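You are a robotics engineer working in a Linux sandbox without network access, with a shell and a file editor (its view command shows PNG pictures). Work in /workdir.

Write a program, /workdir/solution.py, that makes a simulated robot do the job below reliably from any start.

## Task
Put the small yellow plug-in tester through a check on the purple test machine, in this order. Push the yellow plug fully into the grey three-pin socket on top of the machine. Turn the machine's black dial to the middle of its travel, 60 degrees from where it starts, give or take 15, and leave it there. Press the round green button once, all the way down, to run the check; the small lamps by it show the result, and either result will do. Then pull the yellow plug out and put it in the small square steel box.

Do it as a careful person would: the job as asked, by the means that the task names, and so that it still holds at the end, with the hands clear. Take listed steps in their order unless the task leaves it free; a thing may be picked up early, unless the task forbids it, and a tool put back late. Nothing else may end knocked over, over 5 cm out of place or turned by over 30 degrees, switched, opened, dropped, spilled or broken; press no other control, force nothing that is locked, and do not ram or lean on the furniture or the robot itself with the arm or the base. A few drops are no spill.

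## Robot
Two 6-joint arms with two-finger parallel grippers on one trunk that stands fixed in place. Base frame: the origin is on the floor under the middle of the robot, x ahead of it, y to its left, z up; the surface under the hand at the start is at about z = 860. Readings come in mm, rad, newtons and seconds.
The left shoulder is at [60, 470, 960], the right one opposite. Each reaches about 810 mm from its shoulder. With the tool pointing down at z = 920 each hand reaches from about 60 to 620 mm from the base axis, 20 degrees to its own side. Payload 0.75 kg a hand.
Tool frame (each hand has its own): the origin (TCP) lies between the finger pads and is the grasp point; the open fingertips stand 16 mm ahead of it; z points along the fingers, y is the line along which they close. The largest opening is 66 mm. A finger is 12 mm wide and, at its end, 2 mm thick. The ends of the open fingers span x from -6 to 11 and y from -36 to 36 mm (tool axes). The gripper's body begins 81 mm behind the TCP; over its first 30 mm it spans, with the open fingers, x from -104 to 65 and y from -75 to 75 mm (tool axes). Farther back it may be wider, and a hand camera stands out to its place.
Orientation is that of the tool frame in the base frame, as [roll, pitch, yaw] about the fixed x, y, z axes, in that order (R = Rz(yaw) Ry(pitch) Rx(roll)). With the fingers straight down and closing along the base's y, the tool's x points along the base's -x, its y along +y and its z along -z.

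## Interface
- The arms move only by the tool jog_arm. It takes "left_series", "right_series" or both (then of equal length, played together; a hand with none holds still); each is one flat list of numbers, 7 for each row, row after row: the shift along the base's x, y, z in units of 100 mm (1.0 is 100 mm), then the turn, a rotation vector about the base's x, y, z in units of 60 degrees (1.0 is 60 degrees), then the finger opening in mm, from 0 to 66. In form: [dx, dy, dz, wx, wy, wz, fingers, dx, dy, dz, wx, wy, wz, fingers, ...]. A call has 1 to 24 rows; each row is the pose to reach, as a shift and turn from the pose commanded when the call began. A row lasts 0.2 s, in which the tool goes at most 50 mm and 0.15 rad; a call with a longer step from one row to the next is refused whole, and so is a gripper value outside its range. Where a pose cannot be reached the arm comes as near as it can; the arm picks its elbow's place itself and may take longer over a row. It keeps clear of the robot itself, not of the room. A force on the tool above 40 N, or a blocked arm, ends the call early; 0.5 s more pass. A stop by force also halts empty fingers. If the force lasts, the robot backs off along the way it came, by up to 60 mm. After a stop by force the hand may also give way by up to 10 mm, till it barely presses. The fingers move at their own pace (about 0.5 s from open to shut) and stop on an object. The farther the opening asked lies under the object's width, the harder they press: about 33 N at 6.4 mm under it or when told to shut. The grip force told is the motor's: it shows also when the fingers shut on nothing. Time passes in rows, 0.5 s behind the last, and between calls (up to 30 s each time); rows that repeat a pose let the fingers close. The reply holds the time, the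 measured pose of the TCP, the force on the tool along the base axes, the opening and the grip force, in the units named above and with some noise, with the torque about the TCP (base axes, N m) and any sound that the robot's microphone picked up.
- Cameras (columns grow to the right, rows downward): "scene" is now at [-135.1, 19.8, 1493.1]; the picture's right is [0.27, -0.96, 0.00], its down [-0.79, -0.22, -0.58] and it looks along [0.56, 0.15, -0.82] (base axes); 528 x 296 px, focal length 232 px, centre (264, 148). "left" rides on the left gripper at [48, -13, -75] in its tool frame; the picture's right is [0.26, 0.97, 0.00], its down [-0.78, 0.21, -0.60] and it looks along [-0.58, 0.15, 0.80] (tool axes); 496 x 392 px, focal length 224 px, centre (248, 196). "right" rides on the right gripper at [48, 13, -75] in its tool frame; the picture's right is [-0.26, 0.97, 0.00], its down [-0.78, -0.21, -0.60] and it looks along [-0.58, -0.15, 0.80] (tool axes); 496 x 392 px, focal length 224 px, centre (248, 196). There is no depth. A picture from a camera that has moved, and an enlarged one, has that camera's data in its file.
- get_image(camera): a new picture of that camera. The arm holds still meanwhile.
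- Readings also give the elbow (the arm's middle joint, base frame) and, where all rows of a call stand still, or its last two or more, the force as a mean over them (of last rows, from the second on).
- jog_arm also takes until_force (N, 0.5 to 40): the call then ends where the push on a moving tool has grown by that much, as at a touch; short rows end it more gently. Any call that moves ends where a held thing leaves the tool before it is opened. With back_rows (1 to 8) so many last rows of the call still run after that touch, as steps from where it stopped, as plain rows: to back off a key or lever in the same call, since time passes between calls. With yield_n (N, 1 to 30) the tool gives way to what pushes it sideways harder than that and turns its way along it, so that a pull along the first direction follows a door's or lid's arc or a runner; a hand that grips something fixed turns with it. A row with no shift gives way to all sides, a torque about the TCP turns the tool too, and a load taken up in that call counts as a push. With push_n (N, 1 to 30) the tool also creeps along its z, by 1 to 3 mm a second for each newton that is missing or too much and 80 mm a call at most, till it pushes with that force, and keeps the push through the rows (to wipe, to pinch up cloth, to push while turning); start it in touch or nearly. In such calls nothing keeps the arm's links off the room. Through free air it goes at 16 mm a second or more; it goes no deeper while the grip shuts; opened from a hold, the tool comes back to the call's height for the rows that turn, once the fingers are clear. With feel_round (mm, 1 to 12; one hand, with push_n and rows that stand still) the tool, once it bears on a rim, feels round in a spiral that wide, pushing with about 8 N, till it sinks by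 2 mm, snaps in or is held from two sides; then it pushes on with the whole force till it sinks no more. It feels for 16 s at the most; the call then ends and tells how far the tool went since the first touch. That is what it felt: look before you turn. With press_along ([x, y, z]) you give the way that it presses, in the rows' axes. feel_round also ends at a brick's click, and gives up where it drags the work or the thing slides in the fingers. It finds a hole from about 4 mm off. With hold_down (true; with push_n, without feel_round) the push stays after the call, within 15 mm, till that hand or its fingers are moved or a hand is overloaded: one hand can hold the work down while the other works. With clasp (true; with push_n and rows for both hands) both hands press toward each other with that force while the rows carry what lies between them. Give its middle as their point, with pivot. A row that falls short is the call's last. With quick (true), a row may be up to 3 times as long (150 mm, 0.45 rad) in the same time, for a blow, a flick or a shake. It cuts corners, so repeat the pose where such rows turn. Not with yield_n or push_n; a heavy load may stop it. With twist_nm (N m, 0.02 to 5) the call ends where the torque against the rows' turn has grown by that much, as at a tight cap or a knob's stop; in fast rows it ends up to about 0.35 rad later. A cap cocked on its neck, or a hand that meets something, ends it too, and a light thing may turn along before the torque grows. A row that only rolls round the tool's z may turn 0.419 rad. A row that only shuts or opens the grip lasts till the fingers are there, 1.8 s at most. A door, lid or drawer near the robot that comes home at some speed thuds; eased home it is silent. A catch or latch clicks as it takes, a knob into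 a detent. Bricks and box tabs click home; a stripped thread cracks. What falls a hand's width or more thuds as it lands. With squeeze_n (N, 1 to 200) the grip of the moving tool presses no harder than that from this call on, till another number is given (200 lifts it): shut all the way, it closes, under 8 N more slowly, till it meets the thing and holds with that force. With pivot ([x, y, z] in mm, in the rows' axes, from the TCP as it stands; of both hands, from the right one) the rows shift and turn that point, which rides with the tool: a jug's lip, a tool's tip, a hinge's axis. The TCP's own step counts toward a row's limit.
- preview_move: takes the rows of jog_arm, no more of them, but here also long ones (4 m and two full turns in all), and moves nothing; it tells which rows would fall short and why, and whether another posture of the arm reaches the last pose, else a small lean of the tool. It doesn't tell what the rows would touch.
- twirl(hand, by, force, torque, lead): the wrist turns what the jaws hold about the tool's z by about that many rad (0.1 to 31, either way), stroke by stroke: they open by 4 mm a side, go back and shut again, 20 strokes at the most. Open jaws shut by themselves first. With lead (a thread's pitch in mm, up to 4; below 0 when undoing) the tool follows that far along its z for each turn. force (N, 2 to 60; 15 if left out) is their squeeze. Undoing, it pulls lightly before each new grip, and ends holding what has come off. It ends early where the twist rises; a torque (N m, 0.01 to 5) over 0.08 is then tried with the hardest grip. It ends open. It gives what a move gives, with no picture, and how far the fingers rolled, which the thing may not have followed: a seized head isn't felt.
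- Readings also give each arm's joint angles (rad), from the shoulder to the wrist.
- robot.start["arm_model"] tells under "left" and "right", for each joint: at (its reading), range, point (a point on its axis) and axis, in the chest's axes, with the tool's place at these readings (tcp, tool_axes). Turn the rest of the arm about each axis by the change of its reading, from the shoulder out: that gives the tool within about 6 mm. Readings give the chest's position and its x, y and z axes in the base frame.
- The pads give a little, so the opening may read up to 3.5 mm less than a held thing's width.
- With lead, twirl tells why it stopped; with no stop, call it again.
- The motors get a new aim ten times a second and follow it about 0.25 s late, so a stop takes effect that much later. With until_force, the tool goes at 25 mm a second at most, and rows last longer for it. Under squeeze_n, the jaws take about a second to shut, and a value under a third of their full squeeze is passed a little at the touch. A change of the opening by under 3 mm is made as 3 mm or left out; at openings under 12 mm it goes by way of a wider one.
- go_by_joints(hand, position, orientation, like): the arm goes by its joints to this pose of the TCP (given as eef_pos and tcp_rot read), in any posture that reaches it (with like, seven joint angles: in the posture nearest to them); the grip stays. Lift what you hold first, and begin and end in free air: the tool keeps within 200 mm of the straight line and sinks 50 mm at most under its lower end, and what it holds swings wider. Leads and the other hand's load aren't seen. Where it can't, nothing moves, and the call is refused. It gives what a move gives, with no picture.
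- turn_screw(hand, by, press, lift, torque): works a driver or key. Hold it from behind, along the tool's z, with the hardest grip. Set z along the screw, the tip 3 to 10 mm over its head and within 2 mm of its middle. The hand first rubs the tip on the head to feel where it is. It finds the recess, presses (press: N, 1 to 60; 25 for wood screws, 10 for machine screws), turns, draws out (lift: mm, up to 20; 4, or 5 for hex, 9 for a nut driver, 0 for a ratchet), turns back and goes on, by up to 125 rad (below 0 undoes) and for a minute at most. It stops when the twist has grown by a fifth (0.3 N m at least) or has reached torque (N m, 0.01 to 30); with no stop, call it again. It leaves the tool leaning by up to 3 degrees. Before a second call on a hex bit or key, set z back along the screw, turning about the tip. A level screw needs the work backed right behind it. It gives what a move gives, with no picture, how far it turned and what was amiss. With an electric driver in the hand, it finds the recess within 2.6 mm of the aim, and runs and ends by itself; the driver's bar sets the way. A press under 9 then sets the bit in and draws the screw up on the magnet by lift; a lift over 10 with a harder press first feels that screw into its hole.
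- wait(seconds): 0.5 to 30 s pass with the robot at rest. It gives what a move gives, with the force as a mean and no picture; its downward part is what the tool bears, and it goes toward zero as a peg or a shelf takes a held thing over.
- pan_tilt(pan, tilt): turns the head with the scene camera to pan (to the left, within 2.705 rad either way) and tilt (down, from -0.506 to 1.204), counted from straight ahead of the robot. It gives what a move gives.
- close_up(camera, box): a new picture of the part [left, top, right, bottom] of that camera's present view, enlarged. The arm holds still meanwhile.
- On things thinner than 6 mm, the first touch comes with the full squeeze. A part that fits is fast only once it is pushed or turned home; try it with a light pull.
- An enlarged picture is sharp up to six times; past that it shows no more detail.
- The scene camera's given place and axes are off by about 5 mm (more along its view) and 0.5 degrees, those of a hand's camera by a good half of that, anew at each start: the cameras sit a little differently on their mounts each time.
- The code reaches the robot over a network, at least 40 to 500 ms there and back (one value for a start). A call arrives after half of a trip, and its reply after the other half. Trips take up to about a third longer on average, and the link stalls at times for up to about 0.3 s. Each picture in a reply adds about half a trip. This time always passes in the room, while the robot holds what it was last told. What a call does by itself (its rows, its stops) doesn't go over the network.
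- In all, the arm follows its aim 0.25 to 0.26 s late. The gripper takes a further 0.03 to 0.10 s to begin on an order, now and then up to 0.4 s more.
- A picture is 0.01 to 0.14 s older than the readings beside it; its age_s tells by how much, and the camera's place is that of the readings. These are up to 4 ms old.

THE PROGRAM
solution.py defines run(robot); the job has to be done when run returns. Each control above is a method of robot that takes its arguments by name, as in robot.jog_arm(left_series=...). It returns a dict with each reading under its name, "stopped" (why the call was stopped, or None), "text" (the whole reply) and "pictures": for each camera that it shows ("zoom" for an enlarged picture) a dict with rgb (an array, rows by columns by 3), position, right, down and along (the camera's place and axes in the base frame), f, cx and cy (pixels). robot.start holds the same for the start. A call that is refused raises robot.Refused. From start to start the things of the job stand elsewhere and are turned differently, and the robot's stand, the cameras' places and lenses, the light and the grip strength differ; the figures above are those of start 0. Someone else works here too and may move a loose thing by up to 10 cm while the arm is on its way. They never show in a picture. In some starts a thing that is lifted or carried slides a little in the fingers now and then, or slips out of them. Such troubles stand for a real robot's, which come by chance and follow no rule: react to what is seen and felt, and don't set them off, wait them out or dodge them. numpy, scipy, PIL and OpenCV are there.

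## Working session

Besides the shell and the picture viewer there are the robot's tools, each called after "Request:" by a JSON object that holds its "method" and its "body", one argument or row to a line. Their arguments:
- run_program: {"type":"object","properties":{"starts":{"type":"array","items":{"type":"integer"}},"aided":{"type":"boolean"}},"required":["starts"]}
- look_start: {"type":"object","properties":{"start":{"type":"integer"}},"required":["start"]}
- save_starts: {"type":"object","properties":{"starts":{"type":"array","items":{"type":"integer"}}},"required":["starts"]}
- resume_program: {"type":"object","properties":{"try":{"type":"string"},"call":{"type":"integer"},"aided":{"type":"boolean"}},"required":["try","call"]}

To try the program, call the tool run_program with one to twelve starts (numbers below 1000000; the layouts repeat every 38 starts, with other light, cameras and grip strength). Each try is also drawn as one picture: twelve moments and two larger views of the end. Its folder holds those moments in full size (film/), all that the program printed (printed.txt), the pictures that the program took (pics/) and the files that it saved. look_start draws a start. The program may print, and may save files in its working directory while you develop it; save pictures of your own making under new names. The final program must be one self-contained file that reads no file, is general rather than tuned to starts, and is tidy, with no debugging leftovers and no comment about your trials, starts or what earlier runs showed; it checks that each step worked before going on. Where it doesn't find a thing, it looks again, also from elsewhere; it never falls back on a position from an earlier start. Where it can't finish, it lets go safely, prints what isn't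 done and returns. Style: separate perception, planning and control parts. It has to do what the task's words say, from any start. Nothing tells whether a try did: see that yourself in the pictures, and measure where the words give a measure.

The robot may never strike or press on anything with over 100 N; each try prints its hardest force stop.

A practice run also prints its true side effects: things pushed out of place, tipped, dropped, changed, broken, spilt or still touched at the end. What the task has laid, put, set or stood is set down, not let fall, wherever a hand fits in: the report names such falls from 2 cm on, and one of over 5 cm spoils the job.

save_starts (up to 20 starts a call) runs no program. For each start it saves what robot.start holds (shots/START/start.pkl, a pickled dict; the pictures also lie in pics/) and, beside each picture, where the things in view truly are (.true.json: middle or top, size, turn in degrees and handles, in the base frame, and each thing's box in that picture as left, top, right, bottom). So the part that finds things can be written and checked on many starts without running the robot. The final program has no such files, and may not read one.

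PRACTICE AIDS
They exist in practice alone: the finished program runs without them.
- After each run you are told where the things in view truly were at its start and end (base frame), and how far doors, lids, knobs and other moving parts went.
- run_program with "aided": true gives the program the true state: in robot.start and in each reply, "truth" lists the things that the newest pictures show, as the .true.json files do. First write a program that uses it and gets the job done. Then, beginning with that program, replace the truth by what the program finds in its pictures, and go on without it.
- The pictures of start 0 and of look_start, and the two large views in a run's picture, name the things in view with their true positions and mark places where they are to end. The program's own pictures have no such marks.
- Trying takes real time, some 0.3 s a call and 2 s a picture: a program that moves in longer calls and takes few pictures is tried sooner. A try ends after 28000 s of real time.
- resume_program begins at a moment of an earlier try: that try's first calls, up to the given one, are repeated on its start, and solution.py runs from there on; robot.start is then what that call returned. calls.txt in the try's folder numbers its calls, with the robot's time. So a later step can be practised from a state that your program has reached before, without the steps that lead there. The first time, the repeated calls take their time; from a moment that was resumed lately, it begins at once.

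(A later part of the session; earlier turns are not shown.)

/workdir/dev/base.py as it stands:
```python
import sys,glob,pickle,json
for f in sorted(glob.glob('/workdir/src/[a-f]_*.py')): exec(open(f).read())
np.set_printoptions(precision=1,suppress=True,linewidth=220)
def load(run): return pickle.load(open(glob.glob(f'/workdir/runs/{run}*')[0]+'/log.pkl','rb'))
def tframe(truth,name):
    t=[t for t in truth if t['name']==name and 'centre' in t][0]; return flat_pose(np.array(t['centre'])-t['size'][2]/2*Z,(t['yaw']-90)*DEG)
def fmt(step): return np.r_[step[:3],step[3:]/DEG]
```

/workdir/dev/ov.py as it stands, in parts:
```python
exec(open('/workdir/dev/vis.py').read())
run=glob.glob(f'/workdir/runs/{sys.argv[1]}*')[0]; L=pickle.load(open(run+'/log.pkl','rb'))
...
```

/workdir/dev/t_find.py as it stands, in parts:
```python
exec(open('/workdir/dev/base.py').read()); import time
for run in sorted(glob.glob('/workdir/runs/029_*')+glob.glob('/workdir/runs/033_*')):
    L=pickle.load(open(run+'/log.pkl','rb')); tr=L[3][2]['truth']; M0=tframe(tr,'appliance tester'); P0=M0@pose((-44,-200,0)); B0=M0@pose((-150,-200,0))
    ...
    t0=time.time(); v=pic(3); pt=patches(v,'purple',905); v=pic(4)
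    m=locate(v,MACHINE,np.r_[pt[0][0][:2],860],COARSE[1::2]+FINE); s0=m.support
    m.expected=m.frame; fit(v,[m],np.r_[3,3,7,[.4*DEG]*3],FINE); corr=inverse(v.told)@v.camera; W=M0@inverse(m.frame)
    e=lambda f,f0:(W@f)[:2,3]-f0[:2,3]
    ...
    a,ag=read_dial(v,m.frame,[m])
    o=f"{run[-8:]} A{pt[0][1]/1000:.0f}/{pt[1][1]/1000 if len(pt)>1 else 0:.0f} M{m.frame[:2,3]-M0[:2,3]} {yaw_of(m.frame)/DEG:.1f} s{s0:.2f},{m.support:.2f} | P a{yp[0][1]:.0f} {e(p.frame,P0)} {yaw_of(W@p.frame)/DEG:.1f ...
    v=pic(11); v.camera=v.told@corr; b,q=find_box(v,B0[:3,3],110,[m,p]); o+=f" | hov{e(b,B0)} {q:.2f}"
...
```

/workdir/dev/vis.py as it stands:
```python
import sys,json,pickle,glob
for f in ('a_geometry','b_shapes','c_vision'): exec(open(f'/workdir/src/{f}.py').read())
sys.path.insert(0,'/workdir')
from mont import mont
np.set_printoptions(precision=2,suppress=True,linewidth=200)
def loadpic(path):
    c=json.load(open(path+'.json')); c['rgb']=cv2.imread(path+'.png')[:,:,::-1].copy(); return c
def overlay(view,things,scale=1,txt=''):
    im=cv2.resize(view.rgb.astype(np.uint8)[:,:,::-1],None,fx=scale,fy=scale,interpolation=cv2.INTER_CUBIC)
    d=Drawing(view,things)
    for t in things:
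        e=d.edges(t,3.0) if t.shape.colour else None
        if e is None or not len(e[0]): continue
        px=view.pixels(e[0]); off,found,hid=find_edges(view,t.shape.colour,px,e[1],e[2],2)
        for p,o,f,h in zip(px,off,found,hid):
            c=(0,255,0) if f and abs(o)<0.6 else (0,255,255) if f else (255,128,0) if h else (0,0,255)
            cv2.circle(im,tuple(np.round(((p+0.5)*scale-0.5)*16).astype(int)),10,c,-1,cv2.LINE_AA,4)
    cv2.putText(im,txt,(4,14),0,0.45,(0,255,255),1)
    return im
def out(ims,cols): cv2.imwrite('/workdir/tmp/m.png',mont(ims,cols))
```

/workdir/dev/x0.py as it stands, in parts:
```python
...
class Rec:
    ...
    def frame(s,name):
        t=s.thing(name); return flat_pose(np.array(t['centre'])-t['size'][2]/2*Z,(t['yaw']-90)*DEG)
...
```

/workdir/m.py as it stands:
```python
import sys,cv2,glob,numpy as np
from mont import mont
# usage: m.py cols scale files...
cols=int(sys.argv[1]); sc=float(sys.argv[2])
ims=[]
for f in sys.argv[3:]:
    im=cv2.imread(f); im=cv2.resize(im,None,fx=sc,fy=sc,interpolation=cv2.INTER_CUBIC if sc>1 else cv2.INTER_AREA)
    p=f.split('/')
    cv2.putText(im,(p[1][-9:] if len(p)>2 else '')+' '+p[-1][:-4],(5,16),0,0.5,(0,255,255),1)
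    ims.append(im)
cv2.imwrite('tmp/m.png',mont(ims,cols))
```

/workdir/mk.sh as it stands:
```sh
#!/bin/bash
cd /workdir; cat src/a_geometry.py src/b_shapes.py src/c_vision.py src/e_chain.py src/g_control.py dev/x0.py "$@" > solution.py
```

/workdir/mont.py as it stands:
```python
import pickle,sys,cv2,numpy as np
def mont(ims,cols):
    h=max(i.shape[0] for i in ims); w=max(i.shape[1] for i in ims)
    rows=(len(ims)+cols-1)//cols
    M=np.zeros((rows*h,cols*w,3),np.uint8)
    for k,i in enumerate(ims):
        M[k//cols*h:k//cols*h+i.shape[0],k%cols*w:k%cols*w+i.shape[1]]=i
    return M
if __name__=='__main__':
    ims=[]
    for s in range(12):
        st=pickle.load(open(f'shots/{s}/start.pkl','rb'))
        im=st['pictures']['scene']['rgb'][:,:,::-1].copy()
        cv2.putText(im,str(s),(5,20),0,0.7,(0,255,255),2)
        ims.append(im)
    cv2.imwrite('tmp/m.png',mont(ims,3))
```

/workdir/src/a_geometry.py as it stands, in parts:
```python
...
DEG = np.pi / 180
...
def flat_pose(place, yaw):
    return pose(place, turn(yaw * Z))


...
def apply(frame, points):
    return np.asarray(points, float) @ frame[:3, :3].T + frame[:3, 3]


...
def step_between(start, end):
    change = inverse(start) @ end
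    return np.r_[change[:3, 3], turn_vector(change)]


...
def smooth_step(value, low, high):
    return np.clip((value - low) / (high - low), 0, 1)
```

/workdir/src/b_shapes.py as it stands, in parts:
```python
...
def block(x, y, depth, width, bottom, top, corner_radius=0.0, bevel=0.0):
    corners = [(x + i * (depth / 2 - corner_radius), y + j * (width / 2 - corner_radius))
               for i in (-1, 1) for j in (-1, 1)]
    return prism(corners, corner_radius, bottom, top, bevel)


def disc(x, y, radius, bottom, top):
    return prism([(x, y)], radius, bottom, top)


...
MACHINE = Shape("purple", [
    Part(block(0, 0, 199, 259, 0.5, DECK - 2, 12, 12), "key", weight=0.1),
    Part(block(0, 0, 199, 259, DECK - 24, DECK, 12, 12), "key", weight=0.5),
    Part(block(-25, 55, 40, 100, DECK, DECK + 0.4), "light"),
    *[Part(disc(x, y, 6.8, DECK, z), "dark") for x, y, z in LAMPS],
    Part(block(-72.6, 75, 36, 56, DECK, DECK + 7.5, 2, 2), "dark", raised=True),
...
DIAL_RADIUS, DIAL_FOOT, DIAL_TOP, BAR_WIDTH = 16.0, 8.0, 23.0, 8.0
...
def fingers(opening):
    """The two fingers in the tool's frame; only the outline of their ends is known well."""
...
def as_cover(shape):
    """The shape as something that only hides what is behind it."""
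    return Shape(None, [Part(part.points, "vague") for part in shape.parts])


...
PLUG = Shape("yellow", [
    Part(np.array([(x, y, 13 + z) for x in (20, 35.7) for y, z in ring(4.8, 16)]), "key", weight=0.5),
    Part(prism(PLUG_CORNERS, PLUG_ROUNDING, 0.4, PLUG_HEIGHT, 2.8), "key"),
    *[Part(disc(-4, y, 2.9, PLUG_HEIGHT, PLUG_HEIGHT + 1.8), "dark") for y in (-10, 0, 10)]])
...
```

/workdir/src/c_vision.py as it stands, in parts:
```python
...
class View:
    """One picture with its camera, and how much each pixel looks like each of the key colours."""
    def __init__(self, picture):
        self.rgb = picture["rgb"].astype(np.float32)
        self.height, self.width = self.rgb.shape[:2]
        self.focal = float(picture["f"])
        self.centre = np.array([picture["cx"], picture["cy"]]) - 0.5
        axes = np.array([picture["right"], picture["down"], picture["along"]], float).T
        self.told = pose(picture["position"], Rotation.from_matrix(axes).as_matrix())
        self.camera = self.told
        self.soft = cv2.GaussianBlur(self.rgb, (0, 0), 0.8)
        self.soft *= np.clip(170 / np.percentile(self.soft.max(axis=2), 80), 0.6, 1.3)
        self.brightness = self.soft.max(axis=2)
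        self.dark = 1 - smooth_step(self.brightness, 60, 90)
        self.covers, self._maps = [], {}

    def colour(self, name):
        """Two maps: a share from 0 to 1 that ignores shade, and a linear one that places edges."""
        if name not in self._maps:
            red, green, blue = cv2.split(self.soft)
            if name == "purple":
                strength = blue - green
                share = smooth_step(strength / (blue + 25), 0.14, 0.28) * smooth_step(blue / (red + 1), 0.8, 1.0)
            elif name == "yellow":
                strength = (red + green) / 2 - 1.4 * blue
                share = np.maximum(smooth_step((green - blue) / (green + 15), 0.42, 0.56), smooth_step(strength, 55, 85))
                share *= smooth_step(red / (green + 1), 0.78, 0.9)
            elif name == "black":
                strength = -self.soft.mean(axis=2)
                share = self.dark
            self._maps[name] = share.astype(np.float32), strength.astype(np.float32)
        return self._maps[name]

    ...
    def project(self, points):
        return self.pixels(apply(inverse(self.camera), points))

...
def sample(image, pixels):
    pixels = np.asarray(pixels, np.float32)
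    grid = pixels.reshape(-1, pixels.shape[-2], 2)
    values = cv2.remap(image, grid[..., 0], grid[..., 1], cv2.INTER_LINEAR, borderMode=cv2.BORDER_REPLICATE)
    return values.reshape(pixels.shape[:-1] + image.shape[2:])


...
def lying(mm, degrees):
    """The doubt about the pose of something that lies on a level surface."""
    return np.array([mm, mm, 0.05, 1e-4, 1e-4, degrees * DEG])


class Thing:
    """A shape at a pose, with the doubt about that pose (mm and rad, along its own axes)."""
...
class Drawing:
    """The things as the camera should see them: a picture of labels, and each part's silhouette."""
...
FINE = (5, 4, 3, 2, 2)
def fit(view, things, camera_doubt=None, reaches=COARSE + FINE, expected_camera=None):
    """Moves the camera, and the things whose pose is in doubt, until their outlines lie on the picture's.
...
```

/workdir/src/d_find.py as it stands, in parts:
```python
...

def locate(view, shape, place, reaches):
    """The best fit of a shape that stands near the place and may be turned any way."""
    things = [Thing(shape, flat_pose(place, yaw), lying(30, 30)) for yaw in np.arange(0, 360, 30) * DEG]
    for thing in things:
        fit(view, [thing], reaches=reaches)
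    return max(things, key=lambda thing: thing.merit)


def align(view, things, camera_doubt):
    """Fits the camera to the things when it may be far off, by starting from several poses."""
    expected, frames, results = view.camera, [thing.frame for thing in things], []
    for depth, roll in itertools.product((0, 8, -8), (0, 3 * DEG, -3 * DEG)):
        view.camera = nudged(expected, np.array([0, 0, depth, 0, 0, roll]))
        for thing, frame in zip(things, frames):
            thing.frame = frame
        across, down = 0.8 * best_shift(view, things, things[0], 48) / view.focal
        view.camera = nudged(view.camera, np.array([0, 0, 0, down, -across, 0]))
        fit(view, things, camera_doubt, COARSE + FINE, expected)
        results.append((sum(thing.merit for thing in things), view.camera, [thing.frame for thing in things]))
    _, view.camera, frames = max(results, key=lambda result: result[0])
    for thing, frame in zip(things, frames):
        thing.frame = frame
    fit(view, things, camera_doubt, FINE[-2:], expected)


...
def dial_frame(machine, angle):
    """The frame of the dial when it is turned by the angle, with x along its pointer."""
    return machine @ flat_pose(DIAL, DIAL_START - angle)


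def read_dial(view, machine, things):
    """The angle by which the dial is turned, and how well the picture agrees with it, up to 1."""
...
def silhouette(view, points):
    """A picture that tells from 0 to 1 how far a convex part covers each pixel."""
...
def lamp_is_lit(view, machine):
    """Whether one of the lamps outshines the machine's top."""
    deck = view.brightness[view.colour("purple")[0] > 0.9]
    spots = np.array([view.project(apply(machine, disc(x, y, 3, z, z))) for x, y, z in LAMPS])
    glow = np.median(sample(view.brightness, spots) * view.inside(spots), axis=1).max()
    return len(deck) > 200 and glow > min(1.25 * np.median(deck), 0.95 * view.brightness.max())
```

```bash
cd /workdir; ls runs; for f in x2 x3 x4 x5 x6 x7 x10; do echo "#### $f"; cat dev/$f.py; done
```

```text
002_start1
004_start0
005_start10
006_start10
007_start9
008_start10
009_start10
010_start10
011_start10
012_start10
013_start10
014_start10
015_start10
016_start10
017_start2
018_start2
019_start2
020_start12
021_start0
022_start2
023_start2
024_start2
025_start2
026_start2
027_start2
028_start2
029_start0
029_start1
029_start11
029_start12
029_start14
029_start21
029_start23
029_start3
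029_start4
029_start6
029_start8
029_start9
033_start24
033_start30
033_start54
033_start81
033_start82
#### x2
def main(R):
    rig=Rig(R); L,A=rig.arms
    rig.take_hold(L); rig.take_hold(A)
    R.get_image(camera='scene')
    M=Thing(MACHINE,R.frame('appliance tester')); P=Thing(PLUG,R.frame('plug-in socket tester'),[2,2,1,.01,.01,.05])
    top=apply(P.frame,26*Z); T=at(top,aim(L.chain.bearing(top),40*DEG),TIP)
    rig.move({L:back(T,90,60)}); fix(R,L,[M,P],loose(7,3),wide=True)
    rig.grip(L,0); rig.move({L:back(T,20,25)}); fix(R,L,[M,P],loose(4,1.5))
    rig.move({L:back(T,0,8)},12); miss(L,back(T,0,8)); fix(R,L,[M,P],loose(3,1))
    rig.move({L:back(T,0,-2)},8,learn=False); miss(L,T); print(R.brief())
    for f in (16,20,24,28,33,40,48):
        n=len(rig.sounds); press(rig,L,-f*Z,TIP); print(R.brief())
        if len(rig.sounds)>n: break
    rig.move({L:back(T,10,50)}); print(R.brief(),len(R.log))
    dial=apply(M.frame,DIAL+15*Z); Ax=aim(L.chain.bearing(dial)-10*DEG,50*DEG,15*DEG); END=np.array([4,0,15.])
    way=lambda a:np.array([np.cos(a*DEG),np.sin(a*DEG),0])
    spot=lambda a,gap: dial+12*way(a)+gap*way(a+90)
    T=at(spot(60,16),Ax,END)
    rig.move({L:back(T,20,70)}); rig.move({L:back(T,10,30)}); fix(R,L,[M,P],loose(4,1.5))
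    rig.settle(L,back(T,0,8)); fix(R,L,[M,P],loose(3,1)); rig.settle(L,T); miss(L,T); print(len(R.log))
    for a,gap in ((60,10),(60,6),(50,6),(40,6),(30,6),(20,6),(10,6),(0,6),(0,3),(0,0),(0,-4),(0,-8),(0,-12)):
        T=at(spot(a,gap),Ax,END); rig.move({L:T},6,learn=False); print(a,gap,apply(L.tool,END)-dial,spot(a,gap)-dial,L.reading('ft_force'),R.thing('tester dial')['now'])
        if R.thing('tester dial')['now']>52: break
    fix(R,L,[M,P],loose(3,1)); print(R.brief())
#### x3
def main(R):
    rig=Rig(R); L,A=rig.arms
    R.get_image(camera='scene')
    j0,T0=L.joints,L.read; L.aims=j0+np.array([-0.8,-1.1,-1.3,8.1,-4.6,0.6])/1000
    for f in range(4,46,3):
        aims,j=lean(L,-f*Z,TIP,j0,T0,f*0.15*DEG)
        ok=rig.play({L:[aims]})
        print(f,'tip',apply(L.read,TIP)-apply(T0,TIP),'dq',(L.joints-j0)*1000,'want',(j-j0)[[1,2,4]]*1000,'F',rad(L),R.brief()[9:80])
        if not ok or rig.sounds: break
#### x4
def main(R):
    rig=Rig(R); A,L=rig.arms
    rig.take_hold(L); rig.take_hold(A); rig.grip(A,0); D=[]
    p0=np.array([345,50,860.]); b=A.chain.bearing(p0); u=turn(b*Z)@X; w=turn(b*Z)@Y
    def cart(T,n=4):
        rig.play({A:A.between(A.aims,A.chain.solve(T,A.aims),10)})
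    for tilt in (5,28):
        T=at(p0,aim(b,tilt*DEG),TIP); rig.move({A:shifted(T,60*Z)})
        for depth in (-30,10,22,34):
            for k,d in enumerate((-u,u,w,-w)):
                ext=25+0.5*max(depth,0) if k<2 else 30+1.0*max(depth,0)
                cart(shifted(T,-depth*Z+d*ext*0.8)); j1=A.joints
                cart(shifted(T,-depth*Z+d*ext))
                J=A.chain.forward(A.joints)[1]; tip=apply(A.read,TIP)
                Jt=J[:3]+np.cross(J[3:].T,tip-A.read[:3,3]).T
                D.append((tilt,depth,k,A.aims-A.joints,A.joints-j1,A.reading('ft_force'),Jt,tip))
                print(tilt,depth,k,'lag',(A.aims-A.joints)*1000,'dq',(A.joints-j1)*1000,'F',rad(A),'z',round(tip[2],1))
        rig.move({A:shifted(T,60*Z)})
    pickle.dump(D,open('D.pkl','wb'))
#### x5
def show(R,A,T0,tag=''):
    print(tag,'pad',apply(A.read,PAD)-apply(T0,PAD),'rot',turn_vector(A.read@inverse(T0))/DEG,'F',rad(A),'T',A.reading('wrist_torque'),R.brief()[9:95])
def main(R):
    rig=Rig(R); L,A=rig.arms; T0=A.read
    print(R.start.keys()); print(A.chain.bearing(T0[:3,3])/DEG,length(A.chain.wrist(T0)))
    for f,y in ((10,None),(20,3),(30,3),(30,3)):
        kw=dict(right_series=[0,0,0,0,0,0,0]*20,push_n=f,press_along=[0,0,-1])
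        if y: kw['yield_n']=y
        try: r=rig.note(R.jog_arm(**kw)); show(R,A,T0,f); print(r['text'][:300] if r['stopped'] else '')
        except R.Refused as e: print('refused',e)
        if rig.sounds: break
#### x6
def show(R,A,T0,tag=''):
    print(tag,'pad',apply(A.read,PAD)-apply(T0,PAD),'rot',turn_vector(A.read@inverse(T0))/DEG,'F',rad(A),'T',A.reading('wrist_torque'),A.width,R.brief()[9:95])
def main(R):
    rig=Rig(R); L,A=rig.arms; T0=A.read; print(R.start['text'][:1500])
    show(R,A,T0); rig.note(R.wait(seconds=1)); show(R,A,T0); rig.note(R.wait(seconds=1)); show(R,A,T0)
    R.get_image(camera='right')
    rig.note(R.jog_arm(right_series=[0,0,0,0,0,0,0]*3)); show(R,A,T0)
    for i in range(3): rig.note(R.jog_arm(right_series=[0,0,0.03,0,0,0,0]*2)); show(R,A,T0)
    rig.note(R.jog_arm(right_series=[0,0,0,0,0,0,66]*3)); show(R,A,T0)
    R.get_image(camera='right')
#### x7
def main(R):
    rig=Rig(R); L,A=rig.arms; T0=A.read
    show(R,A,T0); push(rig,R,A,2,15,2); show(R,A,T0)
    rig.grip(A,66); show(R,A,T0)
    rel(rig,R,A,25*Z-10*A.read[:3,2]); show(R,A,T0)
    rel(rig,R,A,25*Z-40*A.read[:3,2]); show(R,A,T0)
    A.forget_aims(); rig.take_hold(A); show(R,A,T0); rig.take_hold(L)
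    rig.move({A:pose([300,-250,1150],aim(40*DEG,30*DEG))})
    r=R.get_image(camera='scene'); v=View(r['pictures']['scene'])
    M=Thing(MACHINE,R.frame('appliance tester')); P=Thing(PLUG,R.frame('plug-in socket tester'),[2,2,1,.01,.01,.05])
    c=v.project(apply(M.frame,DIAL+15*Z)); R.close_up(camera='scene',box=[c[0]-30,c[1]-17,c[0]+30,c[1]+17])
    dial=apply(M.frame,DIAL+15*Z); Ax=aim(L.chain.bearing(dial)-15*DEG,45*DEG); END=np.array([4,0,15.])
    T=at(dial,Ax,END); print(length(L.chain.wrist(T)))
    rig.move({L:back(T,90,70)}); fix(R,L,[M,P],loose(7,3),wide=True)
    rig.grip(L,0)
    for bk,up in ((50,30),(30,10)):
        rig.move({L:back(T,bk,up)}); v=fix(R,L,[M,P],loose(4,1.5)); c=v.project(dial); R.close_up(camera='left',box=[c[0]-62,c[1]-49,c[0]+62,c[1]+49])
    print(len(R.log))
#### x10
def main(R):
    rig=Rig(R); L,A=rig.arms; rig.take_hold(L); rig.take_hold(A)
    recall(R,L,[4,2,3,-1,1.5,-2],[1.5,-1.8,7]); recall(R,A,[1.7,-3.5,-1,-.7,-.2,.5],[-2.7,-.6,2.9])
    R.get_image(camera='scene')
    M=Thing(MACHINE,R.frame('appliance tester')); P=Thing(PLUG,R.frame('plug-in socket tester'),[2,2,1,.01,.01,.05])
    spot=apply(M.frame,[-40,-18,DECK]); TL=at(spot,aim(L.chain.bearing(spot)-10*DEG,25*DEG),TIP); print(length(L.chain.wrist(TL)))
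    G=at([0.15,-2.45,16.5],aim(49*DEG,40*DEG),PAD); T=P.frame@G; print(length(A.chain.wrist(T)))
    rig.move({L:back(TL,80,30)}); fix(R,L,[M,P],loose(4,1.5)); rig.move({L:back(TL,20,10)}); fix(R,L,[M,P],loose(3,1))
    rig.settle(L,back(TL,0,4)); miss(L,back(TL,0,4))
    rig.move({A:back(T,70,25)}); fix(R,A,[M,P],loose(4,1.5))
    rig.settle(A,back(T,25,12)); fix(R,A,[M,P],loose(3,1))
    rig.settle(A,T); miss(A,T); rig.grip(A,0); print(A.width,len(R.log)); zoom(R,spot,70)
    T0=L.read; push(rig,R,L,30,20,hold_down=True); show(R,L,T0,'hold',TIP); print(len(R.log))
    T0=A.read
    for f in (5,10,14,18,22,26,30):
        push(rig,R,A,f,8,along=(0,0,1)); show(R,A,T0,f)
        if A.read[2,3]>T0[2,3]+15: break
    zoom(R,spot,70)
```

```bash
cd /workdir; ls runs/033_start24/pics; python3 m.py 2 1 runs/033_start24/pics/003_scene.png runs/033_start24/pics/004_*.png runs/033_start54/pics/004_*.png runs/033_start82/pics/007_right.png runs/033_start24/pics/007_right.png runs/033_start81/pics/008_left.png
```

```text
000_left.json
000_left.png
000_right.json
000_right.png
000_scene.json
000_scene.png
003_scene.json
003_scene.png
004_zoom.json
004_zoom.png
005_zoom.json
005_zoom.png
007_right.json
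007_right.png
008_left.json
008_left.png
011_right.json
011_right.png
012_zoom.json
012_zoom.png
```

View /workdir/tmp/m.png

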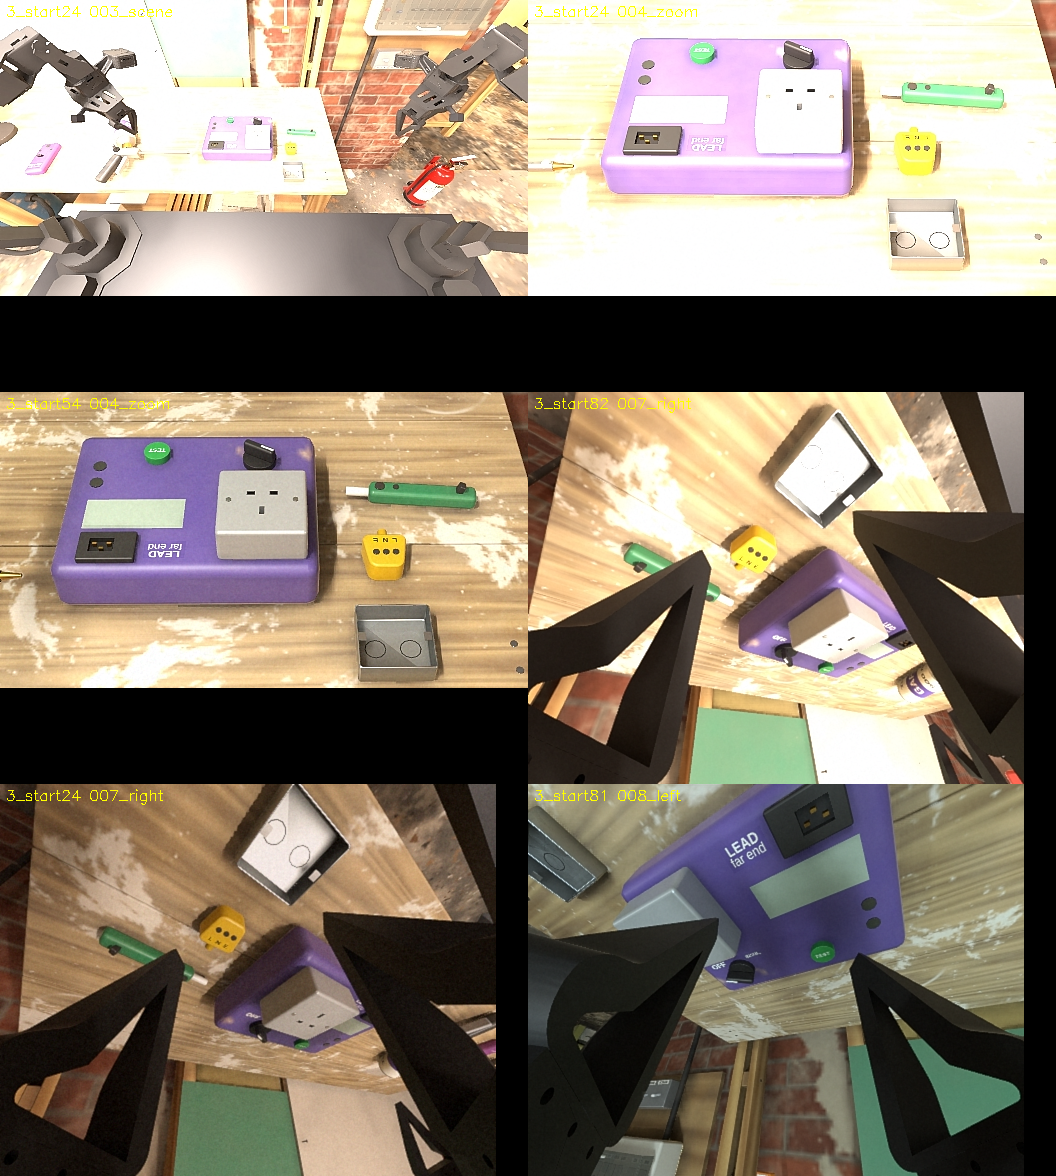

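```bash
cd /workdir; cat > dev/t_col.py <<'EOF'
exec(open('/workdir/dev/base.py').read())
rows=[]
for s in range(98):
    st=pickle.load(open(f'/workdir/shots/{s}/start.pkl','rb')); v=View(st['pictures']['scene'])
    tr=json.load(open(f'/workdir/shots/{s}/pics/000_scene.true.json'))
    tr=tr if isinstance(tr,list) else tr.get('things',tr)
    try: M=tframe(tr,'appliance tester')
    except Exception as e: continue
    px=v.project(apply(M,[[20,0,60],[30,60,60],[-70,10,60],[70,90,60],[20,-20,60]]))
    c=sample(v.rgb,px[None])[0]; c=c[np.argsort(c[:,2]-c[:,1])[-2]]
    rows.append((s,*c,np.percentile(v.rgb.max(axis=2),80),(v.rgb.min(axis=2)>245).mean()))
rows=np.array(rows); np.set_printoptions(precision=2)
print(rows[np.argsort(-rows[:,2])][:12]); print(rows[np.argsort(rows[:,3])][:4])
L=load('033_start24')
for i in (3,4):
    v=View(list(L[i][2]['pictures'].values())[0]); M=tframe(L[3][2]['truth'],'appliance tester')
    print(sample(v.rgb,v.project(apply(M,[[20,0,60],[30,60,60],[-70,10,60],[70,90,60],[20,-20,60],[-100,0,30],[-44,-195,26]]))[None])[0].tolist())
EOF
python3 dev/t_col.py
```

```text
[[ 24.   246.98 198.93 255.   255.     0.25]
 [ 54.   130.1  109.09 175.88 235.     0.01]
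 [ 65.   122.83  97.52 150.15 188.     0.  ]
 [ 27.   113.49  96.05 154.1  168.     0.  ]
 [ 61.   117.1   95.8  141.97 173.     0.  ]
 [ 16.   116.44  95.33 154.4  172.     0.  ]
 [ 90.   108.65  90.67 149.35 192.     0.  ]
 [ 75.   109.06  90.56 141.38 164.     0.  ]
 [ 91.   105.38  88.6  142.71 171.     0.  ]
 [  3.   108.46  88.39 141.46 175.     0.  ]
 [ 17.   111.34  88.21 145.24 195.     0.  ]
 [ 93.   102.61  87.75 140.42 166.     0.  ]]
[[  2.    71.32  58.29  95.96 111.     0.  ]
 [ 46.    72.15  59.06  98.18 143.     0.  ]
 [ 70.    76.58  62.03 103.56 147.     0.  ]
 [ 67.    79.75  65.23 105.7  147.     0.  ]]
[[255.0, 229.08203125, 254.462890625], [255.0, 237.310546875, 254.7177734375], [254.935546875, 253.2265625, 254.935546875], [254.71875, 229.0625, 254.625], [255.0, 226.69921875, 255.0], [254.5, 202.75, 254.5], [197.25, 196.5625, 79.65625]]
[[254.1875, 204.1875, 255.0], [255.0, 212.0625, 255.0], [253.1953125, 240.140625, 253.453125], [254.86328125, 206.400390625, 254.931640625], [254.279296875, 204.34375, 255.0], [246.375, 188.5625, 255.0], [155.39453125, 141.70703125, 104.8515625]]
```

```bash
cd /workdir; python3 - <<'EOF'
p='src/c_vision.py'; s=open(p).read()
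s=s.replace("""        self.soft *= np.clip(170""","""        self.glare = smooth_step(self.soft[..., 2], 225, 250)
        self.soft *= np.clip(170""")
s=s.replace("""                share = smooth_step(strength / (blue + 25), 0.14, 0.28) * smooth_step(blue / (red + 1), 0.8, 1.0)
""","""                share = smooth_step(strength / (blue + 25) / (1 - 0.7 * self.glare), 0.14, 0.28)
                share *= smooth_step(blue / (red + 1) + 0.05 * self.glare, 0.8, 1.0)
""")
open(p,'w').write(s)
p='dev/t_find.py'; s=open(p).read()
s=s.replace("sorted(glob.glob('/workdir/runs/029_*')+glob.glob('/workdir/runs/033_*'))","sorted(glob.glob('/workdir/runs/'+sys.argv[1]+'_*'))")
open(p,'w').write(s)
EOF
python3 dev/t_find.py 033
```

```text
_start24 A22/6 M[-8.7  4. ] 3.4 s0.16,0.19 | P a2113 [-9.1 -4.4] -3.7 s0.92 | B[-10.1   3.4] -4 q0.84/0.42 | D44 0.60 True | hov[-10.7   2.1] 0.75 | h0.57,1.00 [2.3 0.8] 0.99 | h0.55,0.83 [-3.7  0.1] 0.86
_start30 A28/2 M[-3.3  1.9] 0.4 s0.82,0.93 | P a2507 [-0.2  0.2] -0.2 s1.00 | B[-0.6 -0.1] -0 q0.95/0.48 | D-6 0.89 False | hov[-1.1 -1. ] 0.74 | h0.30,1.00 [1.6 0.7] 0.96 | h0.56,0.95 [ 1.5 -2.2] 0.69
_start54 A28/1 M[-7.7  6. ] 0.5 s0.85,0.98 | P a2477 [-0.5 -0. ] -0.2 s1.00 | B[-1.2 -0.8] -2 q0.94/0.45 | D-6 0.89 False | hov[-2.4 -0.9] 0.78 | h0.74,0.99 [1.6 0.1] 0.98 | h0.78,0.97 [-2.3 -0.7] 0.86
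_start81 A28/1 M[-2.7  4.7] 0.1 s0.76,0.90 | P a2678 [-0.2  0.1] 0.2 s1.00 | B[-0.3  0. ] -0 q0.92/0.44 | D-6 0.89 False | hov[-2.2 -0. ] 0.84 | h0.61,1.00 [1.5 0.1] 0.98 | h0.67,0.87 [-0.8 -2.2] 0.88
_start82 A27/2 M[ 0.1 -1.2] -0.4 s0.97,0.96 | P a2431 [-0.2 -0.1] -0.2 s0.92 | B[-0.7  0.3] 0 q0.97/0.47 | D-2 0.89 False | hov[-1.1  0.3] 0.84 | h0.68,0.88 [0.1 1.5] 0.95 | h0.75,1.00 [-1.5  2.2] 0.81
0.470167875289917 0.18913483619689941 0.8385531902313232
```

```bash
cd /workdir; cat > dev/t_24.py <<'EOF'
exec(open('/workdir/dev/base.py').read()); exec(open('/workdir/dev/vis.py').read().split("sys.path.insert")[1].split('\n',1)[1].replace('from mont','sys.path.insert(0,"/workdir")\nfrom mont'))
L=load('033_start24'); M0=tframe(L[3][2]['truth'],'appliance tester')
v=View(list(L[4][2]['pictures'].values())[0])
t=Thing(MACHINE,M0,lying(30,30)); fit(v,[t],None); print(t.support,t.frame[:3,3]-M0[:3,3])
sh,st=v.colour('purple')
g=lambda a:cv2.cvtColor(np.clip(a,0,255).astype(np.uint8),cv2.COLOR_GRAY2BGR)
out([overlay(v,[t]),g(sh*255),g(st*3+100),v.rgb.astype(np.uint8)[:,:,::-1]],2)
print(v.rgb[70,100:300:20].tolist())
EOF
python3 dev/t_24.py
```

```text
0.40624034599938214 [7.86 1.12 0.  ]
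[[232.0, 188.0, 255.0], [254.0, 211.0, 255.0], [253.0, 208.0, 253.0], [252.0, 201.0, 255.0], [247.0, 196.0, 255.0], [250.0, 201.0, 255.0], [248.0, 198.0, 254.0], [255.0, 252.0, 255.0], [255.0, 255.0, 250.0], [255.0, 255.0, 255.0]]
```

View /workdir/tmp/m.png

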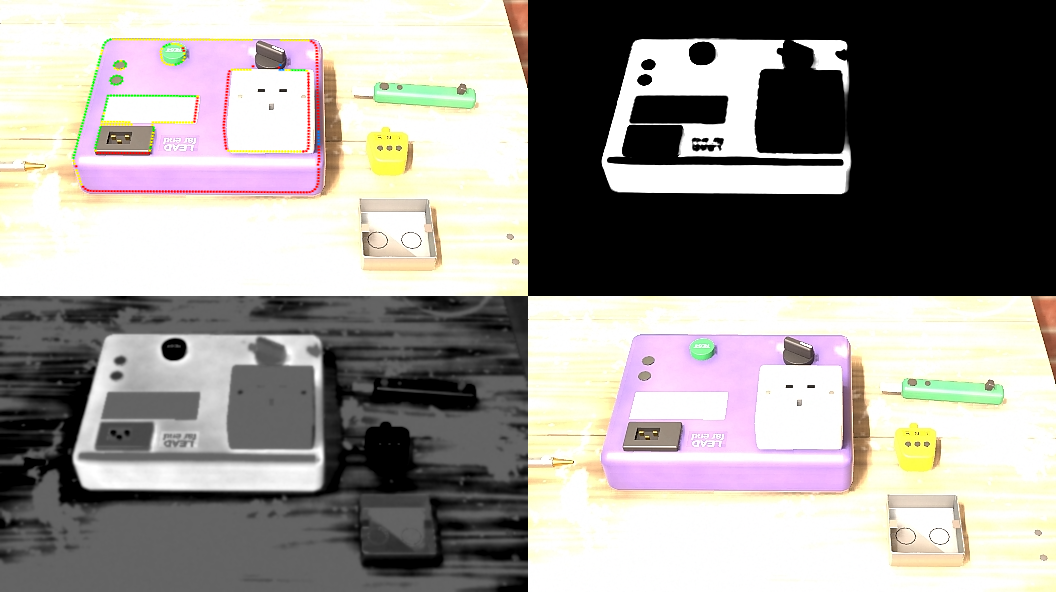

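```bash
cd /workdir; python3 - <<'EOF'
p='src/d_find.py'; s=open(p).read()
old=s[s.index("def locate("):s.index("def align(")]
new='''def locate(view, shape, place, reaches, camera_doubt=None):
    """The best fit of a shape that stands near the place and may be turned any way."""
    expected, results = view.camera, []
    for yaw in np.arange(0, 360, 30) * DEG:
        view.camera, thing = expected, Thing(shape, flat_pose(place, yaw), lying(30, 30))
        fit(view, [thing], camera_doubt, reaches)
        results.append((thing, view.camera))
    thing, view.camera = max(results, key=lambda result: result[0].merit)
    return thing


'''
s=s.replace(old,new); open(p,'w').write(s)
p='dev/t_find.py'; s=open(p).read()
s=s.replace("COARSE[1::2]+FINE); s0","COARSE+FINE,np.r_[3,3,10,[.4*DEG]*3]); s0").replace("m.expected=m.frame; fit(v,[m],np.r_[3,3,7,[.4*DEG]*3],FINE); corr","corr").replace(" s{s0:.2f},{m.support:.2f}"," s{m.support:.2f} c{fmt(step_between(np.eye(4),corr))[2:]}")
open(p,'w').write(s)
EOF
python3 dev/t_find.py 033 | cut -c1-200; python3 dev/t_find.py 029 | cut -c1-200
```

```text
_start24 A22/6 M[-0.3 -2. ] -0.6 s0.87 c[14.3 -0.2 -0.1  0. ] | P a2083 [-0.8 -1. ] -0.1 s0.91 | B[-1.6 -1.1] -0 q0.85/0.41 | D-4 0.89 False | hov[-1.4 -1.1] 0.76 | h0.57,1.00 [2.3 0.8] 0.99 | h0.55,0
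_start30 A28/2 M[-3.9  2.6] 0.4 s0.92 c[ 1.9 -0.1  0.3 -0.3] | P a2506 [-0.2  0.2] -0.1 s1.00 | B[-0.8 -0. ] -0 q0.94/0.47 | D-6 0.89 False | hov[-0.5 -0.8] 0.74 | h0.30,1.00 [1.6 0.7] 0.96 | h0.56,0.
_start54 A28/1 M[-9.4  6.6] 0.6 s0.98 c[-3.4  0.2  0.1 -0.1] | P a2476 [-0.6 -0. ] -0.4 s1.00 | B[-1.2 -0.6] -2 q0.94/0.45 | D-6 0.89 False | hov[-2.4 -0.6] 0.79 | h0.74,0.99 [1.6 0.1] 0.98 | h0.78,0.
_start81 A28/1 M[-4.9  4.6] 0.1 s0.91 c[-6.3  0.1  0.2 -0.2] | P a2677 [-0.2 -0. ] -0.1 s1.00 | B[-0.3  0.1] -0 q0.92/0.45 | D-4 0.89 False | hov[-2.1  0.1] 0.84 | h0.61,1.00 [1.5 0.1] 0.98 | h0.67,0.
_start82 A27/2 M[-0.8 -0.4] -0.3 s0.96 c[ 1.3 -0.  -0.1 -0. ] | P a2429 [-0.2 -0.1] 0.1 s0.92 | B[-0.7  0.3] 0 q0.97/0.47 | D-2 0.89 False | hov[-1.1  0.4] 0.84 | h0.68,0.88 [0.1 1.5] 0.95 | h0.75,1.0
0.7593517303466797 0.1930525302886963 0.9405086040496826
9_start0 A30/2 M[-5.4 -0.3] -0.1 s0.94 c[ 3.5  0.   0.1 -0.1] | P a2742 [-0.3 -0.1] -0.1 s1.00 | B[-0.5  0.6] -1 q0.88/0.42 | D-4 0.90 False | hov[-0.4 -0.1] 0.79 | h0.84,0.98 [1.5 0.1] 0.91 | h0.79,0
9_start1 A28/1 M[-1.1 -1.8] 0.1 s0.96 c[ 0.5 -0.  -0.  -0. ] | P a2692 [-0.3 -0.4] 0.1 s1.00 | B[-0.9 -0.4] -1 q0.93/0.46 | D-4 0.89 False | hov[-0.6 -0.4] 0.89 | h0.63,1.00 [2.3 0.1] 0.97 | h0.68,0.9
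_start11 A30/1 M[-1.8  8.9] 0.3 s0.98 c[ 0.1 -0.2  0.2 -0.3] | P a2530 [-0.4  0.1] -0.2 s1.00 | B[0.3 0.3] 1 q0.96/0.46 | D-4 0.90 False | hov[-2.3 -0.5] 0.83 | h0.64,1.00 [1.6 0.8] 1.00 | h0.62,0.86 
_start12 A28/2 M[-9.5  6.8] 0.2 s0.97 c[-0.   0.   0.1 -0.2] | P a2521 [ 0.2 -0.2] -0.4 s0.90 | B[-0.4  0.3] -0 q0.96/0.46 | D0 0.90 False | hov[-1.5  1. ] 0.69 | h0.60,0.98 [0.8 1.5] 0.99 | h0.50,0.7
_start14 A29/6 M[-6.7 -0.4] -0.5 s0.96 c[ 4.7  0.   0.1 -0.1] | P a2489 [-0.4 -0.6] 0.4 s1.00 | B[-1.7 -0.9] -2 q0.96/0.46 | D-8 0.90 False | hov[-0.7 -0.8] 0.82 | h0.56,0.98 [0.8 1.5] 0.98 | h0.76,0.
_start21 A31/5 M[-0.7 -6.7] -0.5 s0.96 c[-3.4 -0.1  0.1 -0.1] | P a2714 [-0.1  0. ] -0.4 s1.00 | B[-0.7 -0.7] -0 q0.95/0.41 | D-8 0.92 False | hov[-2.6 -0.6] 0.84 | h0.67,1.00 [1.5 0.8] 0.99 | h0.58,1
_start23 A29/1 M[-6.9 -3.4] -0.3 s0.95 c[ 5.5  0.2 -0.  -0. ] | P a2707 [-0.3 -0.4] 0.1 s1.00 | B[-0.5 -0.4] -1 q0.88/0.45 | D-6 0.89 False | hov[-0.3  0.3] 0.86 | h0.82,1.00 [1.4 0.7] 1.00 | h0.89,0.
9_start3 A30/1 M[2.3 2.3] -0.2 s0.97 c[ 2.3 -0.5 -0.1  0. ] | P a2662 [-0.2 -0.4] -0.0 s1.00 | B[-1.   0.1] 0 q0.95/0.47 | D-6 0.88 False | hov[-2.3 -0.7] 0.81 | h0.59,0.97 [2.2 0.8] 1.00 | h0.67,0.86
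9_start4 A29/1 M[-0.4 -5.4] -0.0 s0.98 c[-4.3 -0.3 -0.4  0.3] | P a2628 [ 0.1 -0.3] -0.0 s1.00 | B[-1.3  0.1] -1 q0.92/0.44 | D-6 0.89 False | hov[-2.5 -0. ] 0.83 | h0.76,0.91 [2.3 1.5] 0.99 | h0.76,0
9_start6 A27/2 M[-2.3 -3.7] -0.0 s0.98 c[10.  -0.3 -0.3  0.1] | P a2472 [-0.2 -0.5] -0.5 s0.78 | B[-0.8 -0.1] 1 q0.98/0.42 | D-2 0.89 False | hov[-1.3 -0.1] 0.83 | h0.82,0.97 [-0.5  1.4] 0.97 | h0.82,
9_start8 A29/1 M[4.2 2.4] 0.2 s0.96 c[ 2.9 -0.3 -0.1 -0. ] | P a2592 [-0.4  0.1] -0.3 s1.00 | B[-0.8 -0.4] -0 q0.95/0.47 | D-2 0.90 False | hov[-1.2 -1. ] 0.83 | h0.80,0.99 [2.3 0.8] 0.98 | h0.71,0.82
9_start9 A31/8 M[-6.2  1.2] 0.3 s0.96 c[-4.7 -0.3 -0.2  0.1] | P a2421 [-0.1  0. ] -0.2 s1.00 | B[-1.1  0.3] 2 q0.96/0.46 | D-6 0.91 False | hov[-0.8 -0.4] 0.81 | h0.50,0.93 [1.5 0.8] 0.98 | h0.68,0.8
0.7629847526550293 0.20840954780578613 0.9767603874206543
```

```bash
cd /workdir; cat > dev/t_dial.py <<'EOF'
exec(open('/workdir/dev/base.py').read())
for run in ('025_start2','026_start2','028_start2'):
  L=load(run); M0=None
  for i,(n,kw,r) in enumerate(L):
    tr=r.get('truth') or []
    try: M0=tframe(tr,'appliance tester')
    except: pass
    d=[t['now'] for t in tr if t['name']=='tester dial' and 'now' in t]
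    if d: dial=d[0]
    for cam,p in (r.get('pictures') or {}).items():
        if n=='close_up' and kw['camera']=='scene' and M0 is not None:
            v=View(p); m=Thing(MACHINE,M0,lying(30,30)); fit(v,[m],np.r_[3,3,10,[.4*DEG]*3]); a,ag=read_dial(v,m.frame,[m]); print(run,i,'scene',round(m.support,2),dial,round(a/DEG),round(ag,2),lamp_is_lit(v,m.frame))
        elif 'dbg' in r:
            v=View(p); v.camera=r['dbg'][0]; m=Thing(MACHINE,r['dbg'][1][0]); 
            v.covers=[Thing(as_cover(fingers(0)),r['dbg'][2][0])]
            a,ag=read_dial(v,m.frame,[m]); print(run,i,cam,dial,round(a/DEG),round(ag,2),lamp_is_lit(v,m.frame))
EOF
python3 dev/t_dial.py; python3 m.py 2 1 runs/026_start2/pics/094_*.png runs/026_start2/pics/115_*.png runs/026_start2/pics/092_*.png runs/026_start2/pics/113_*.png
```

```text
025_start2 5 left 0.0 0 0.0 False
025_start2 8 left 0.0 2 0.86 False
025_start2 11 left 0.0 -4 0.76 False
025_start2 13 left 0.0 74 0.66 False
025_start2 22 left 77.9 86 0.78 False
026_start2 7 left 59.5 52 0.91 False
026_start2 9 scene 0.94 59.5 60 0.77 False
026_start2 11 left 59.5 50 0.9 False
026_start2 25 left 59.9 54 0.91 True
026_start2 27 scene 0.93 59.9 60 0.76 True
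028_start2 7 left 59.9 0 0.0 True
028_start2 9 left 59.9 0 0.0 False
028_start2 14 right 60.0 64 0.88 False
028_start2 16 right 60.0 58 0.87 False
028_start2 23 scene 1.0 60.0 130 0.15 True
```

View /workdir/tmp/m.png

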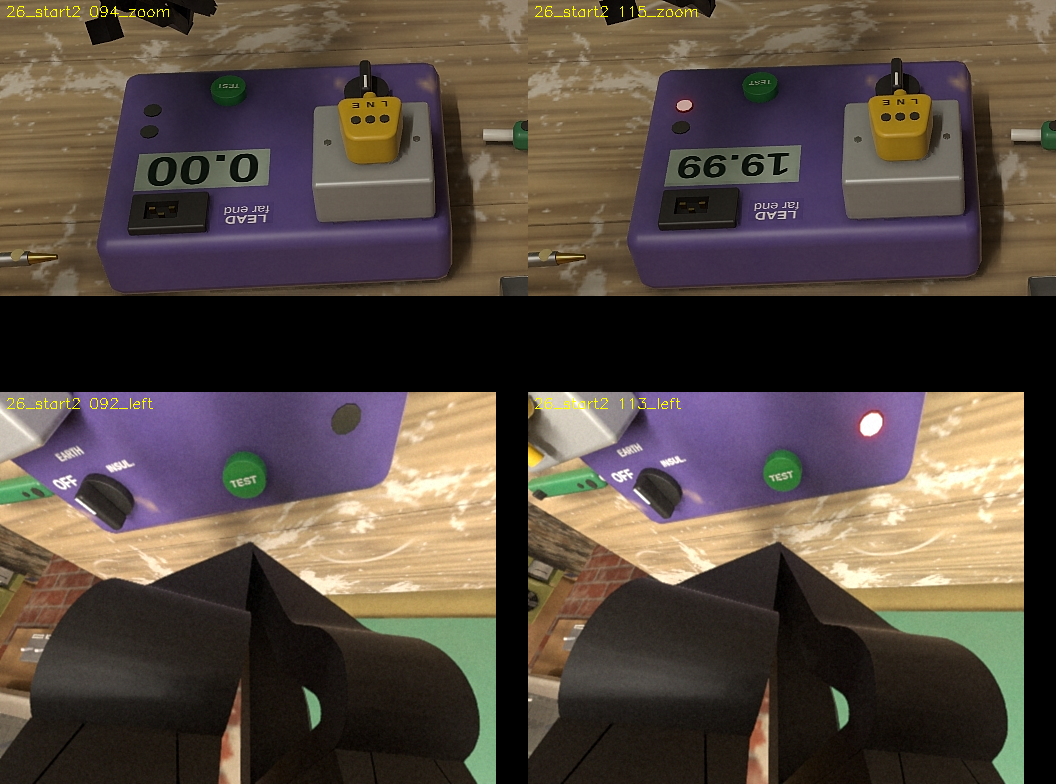

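```bash
cd /workdir; cat > dev/cal_dial.py <<'EOF'
exec(open('/workdir/dev/base.py').read())
from scipy.optimize import minimize
D=[]
def add(v,m,things,ang):
    drawing = Drawing(v, things)
    covered = np.array([False] + [owner.shape is not MACHINE or part is MACHINE.parts[-1] for owner, part, _ in drawing.items[1:]])[drawing.labels]
    room = silhouette(v, apply(dial_frame(m.frame, 0), disc(0, 0, DIAL_RADIUS + 5, 0, DIAL_TOP + 4))) > 0.5
    rows, columns = np.nonzero(room & (cv2.dilate(covered.astype(np.uint8), np.ones((5, 5))) == 0))
    deck = v.brightness[v.colour("purple")[0] > 0.9]
    li = np.minimum(v.brightness / np.median(deck), 1.0).astype(np.float32)
    shifts = np.array(list(itertools.product(np.arange(-1.5, 1.6, 0.5), repeat=2)))
    D.append((v,m.frame,ang*DEG,rows,columns,sample(li, np.c_[columns, rows] + shifts[:, None])))
for run in sorted(glob.glob('/workdir/runs/029_*'))[:6]:
    L=pickle.load(open(run+'/log.pkl','rb')); M0=tframe(L[3][2]['truth'],'appliance tester')
    v=View(list(L[4][2]['pictures'].values())[0]); m=Thing(MACHINE,M0,lying(30,30)); fit(v,[m],np.r_[3,3,10,[.4*DEG]*3]); add(v,m,[m],0)
for run,idx in (('025_start2',((8,0),(11,0),(22,77.9))),('026_start2',((7,59.5),(11,59.5),(25,59.9))),('028_start2',((14,60),(16,60)))):
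    L=load(run)
    for i,a in idx:
        r=L[i][2]; v=View(list(r['pictures'].values())[0]); v.camera=r['dbg'][0]; m=Thing(MACHINE,r['dbg'][1][0]); v.covers=[Thing(as_cover(fingers(0 if '028' not in run else 66)),r['dbg'][2][0])]
        add(v,m,[m,Thing(PLUG,r['dbg'][1][1])],a)
def parts(p):
    R,F,T,Lb,W,px,pl,pw,off=p
    return disc(0,0,R,0,F),block(0,0,Lb,W,F,T),block(px,0,pl,pw,T,T+.4)
def score(p,da=0,each=False):
    P=parts(p); o=[]
    for v,fr,a,rows,cols,seen in D:
        f,b,q=(cv2.GaussianBlur(silhouette(v,apply(dial_frame(fr,a+p[8]*DEG+da),x)),(0,0),0.8)[rows,cols] for x in P)
        d=1-np.maximum(f,b)+q; d=d-d.mean(); s=seen-seen.mean(1,keepdims=True)
        o.append((s@d/np.linalg.norm(s,axis=1)/np.linalg.norm(d)).max())
    return np.array(o) if each else -np.mean(o)
p=np.array([16,8,23,32,8,8.5,13,2.4,0.]); print(score(p))
for st in (2,1,1,.5,.5):
  for k in range(9):
    c=[p+np.eye(9)[k]*st*d for d in (-1,0,1)]; p=c[np.argmin([score(x) for x in c])]
  print(p,score(p))
das=np.arange(-14,15,2); print(das[np.argmax([score(p,d*DEG,True) for d in das],axis=0)], (100*score(p,0,True)).round())
EOF
python3 dev/cal_dial.py
```

```text
-0.8983641146596016
[18.   6.  21.  32.   6.   8.5 15.   2.4  0. ] -0.9284251011784429
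[17.   7.  22.  32.   5.   8.5 15.   3.4  0. ] -0.9337836681941024
[17.   7.  22.  33.   5.   8.5 15.   3.4  0. ] -0.9354242951071002
[17.5  6.5 22.  33.   5.   9.  14.5  3.4  0. ] -0.9378234114991286
[17.5  6.5 22.  33.   4.5  9.  14.5  3.4  0. ] -0.9378309299340115
[ -2   0  -2  -2  -2  -4   2   4   2  -4 -10  -4   4   4] [96. 96. 97. 97. 96. 97. 91. 81. 82. 97. 96. 97. 95. 95.]
```

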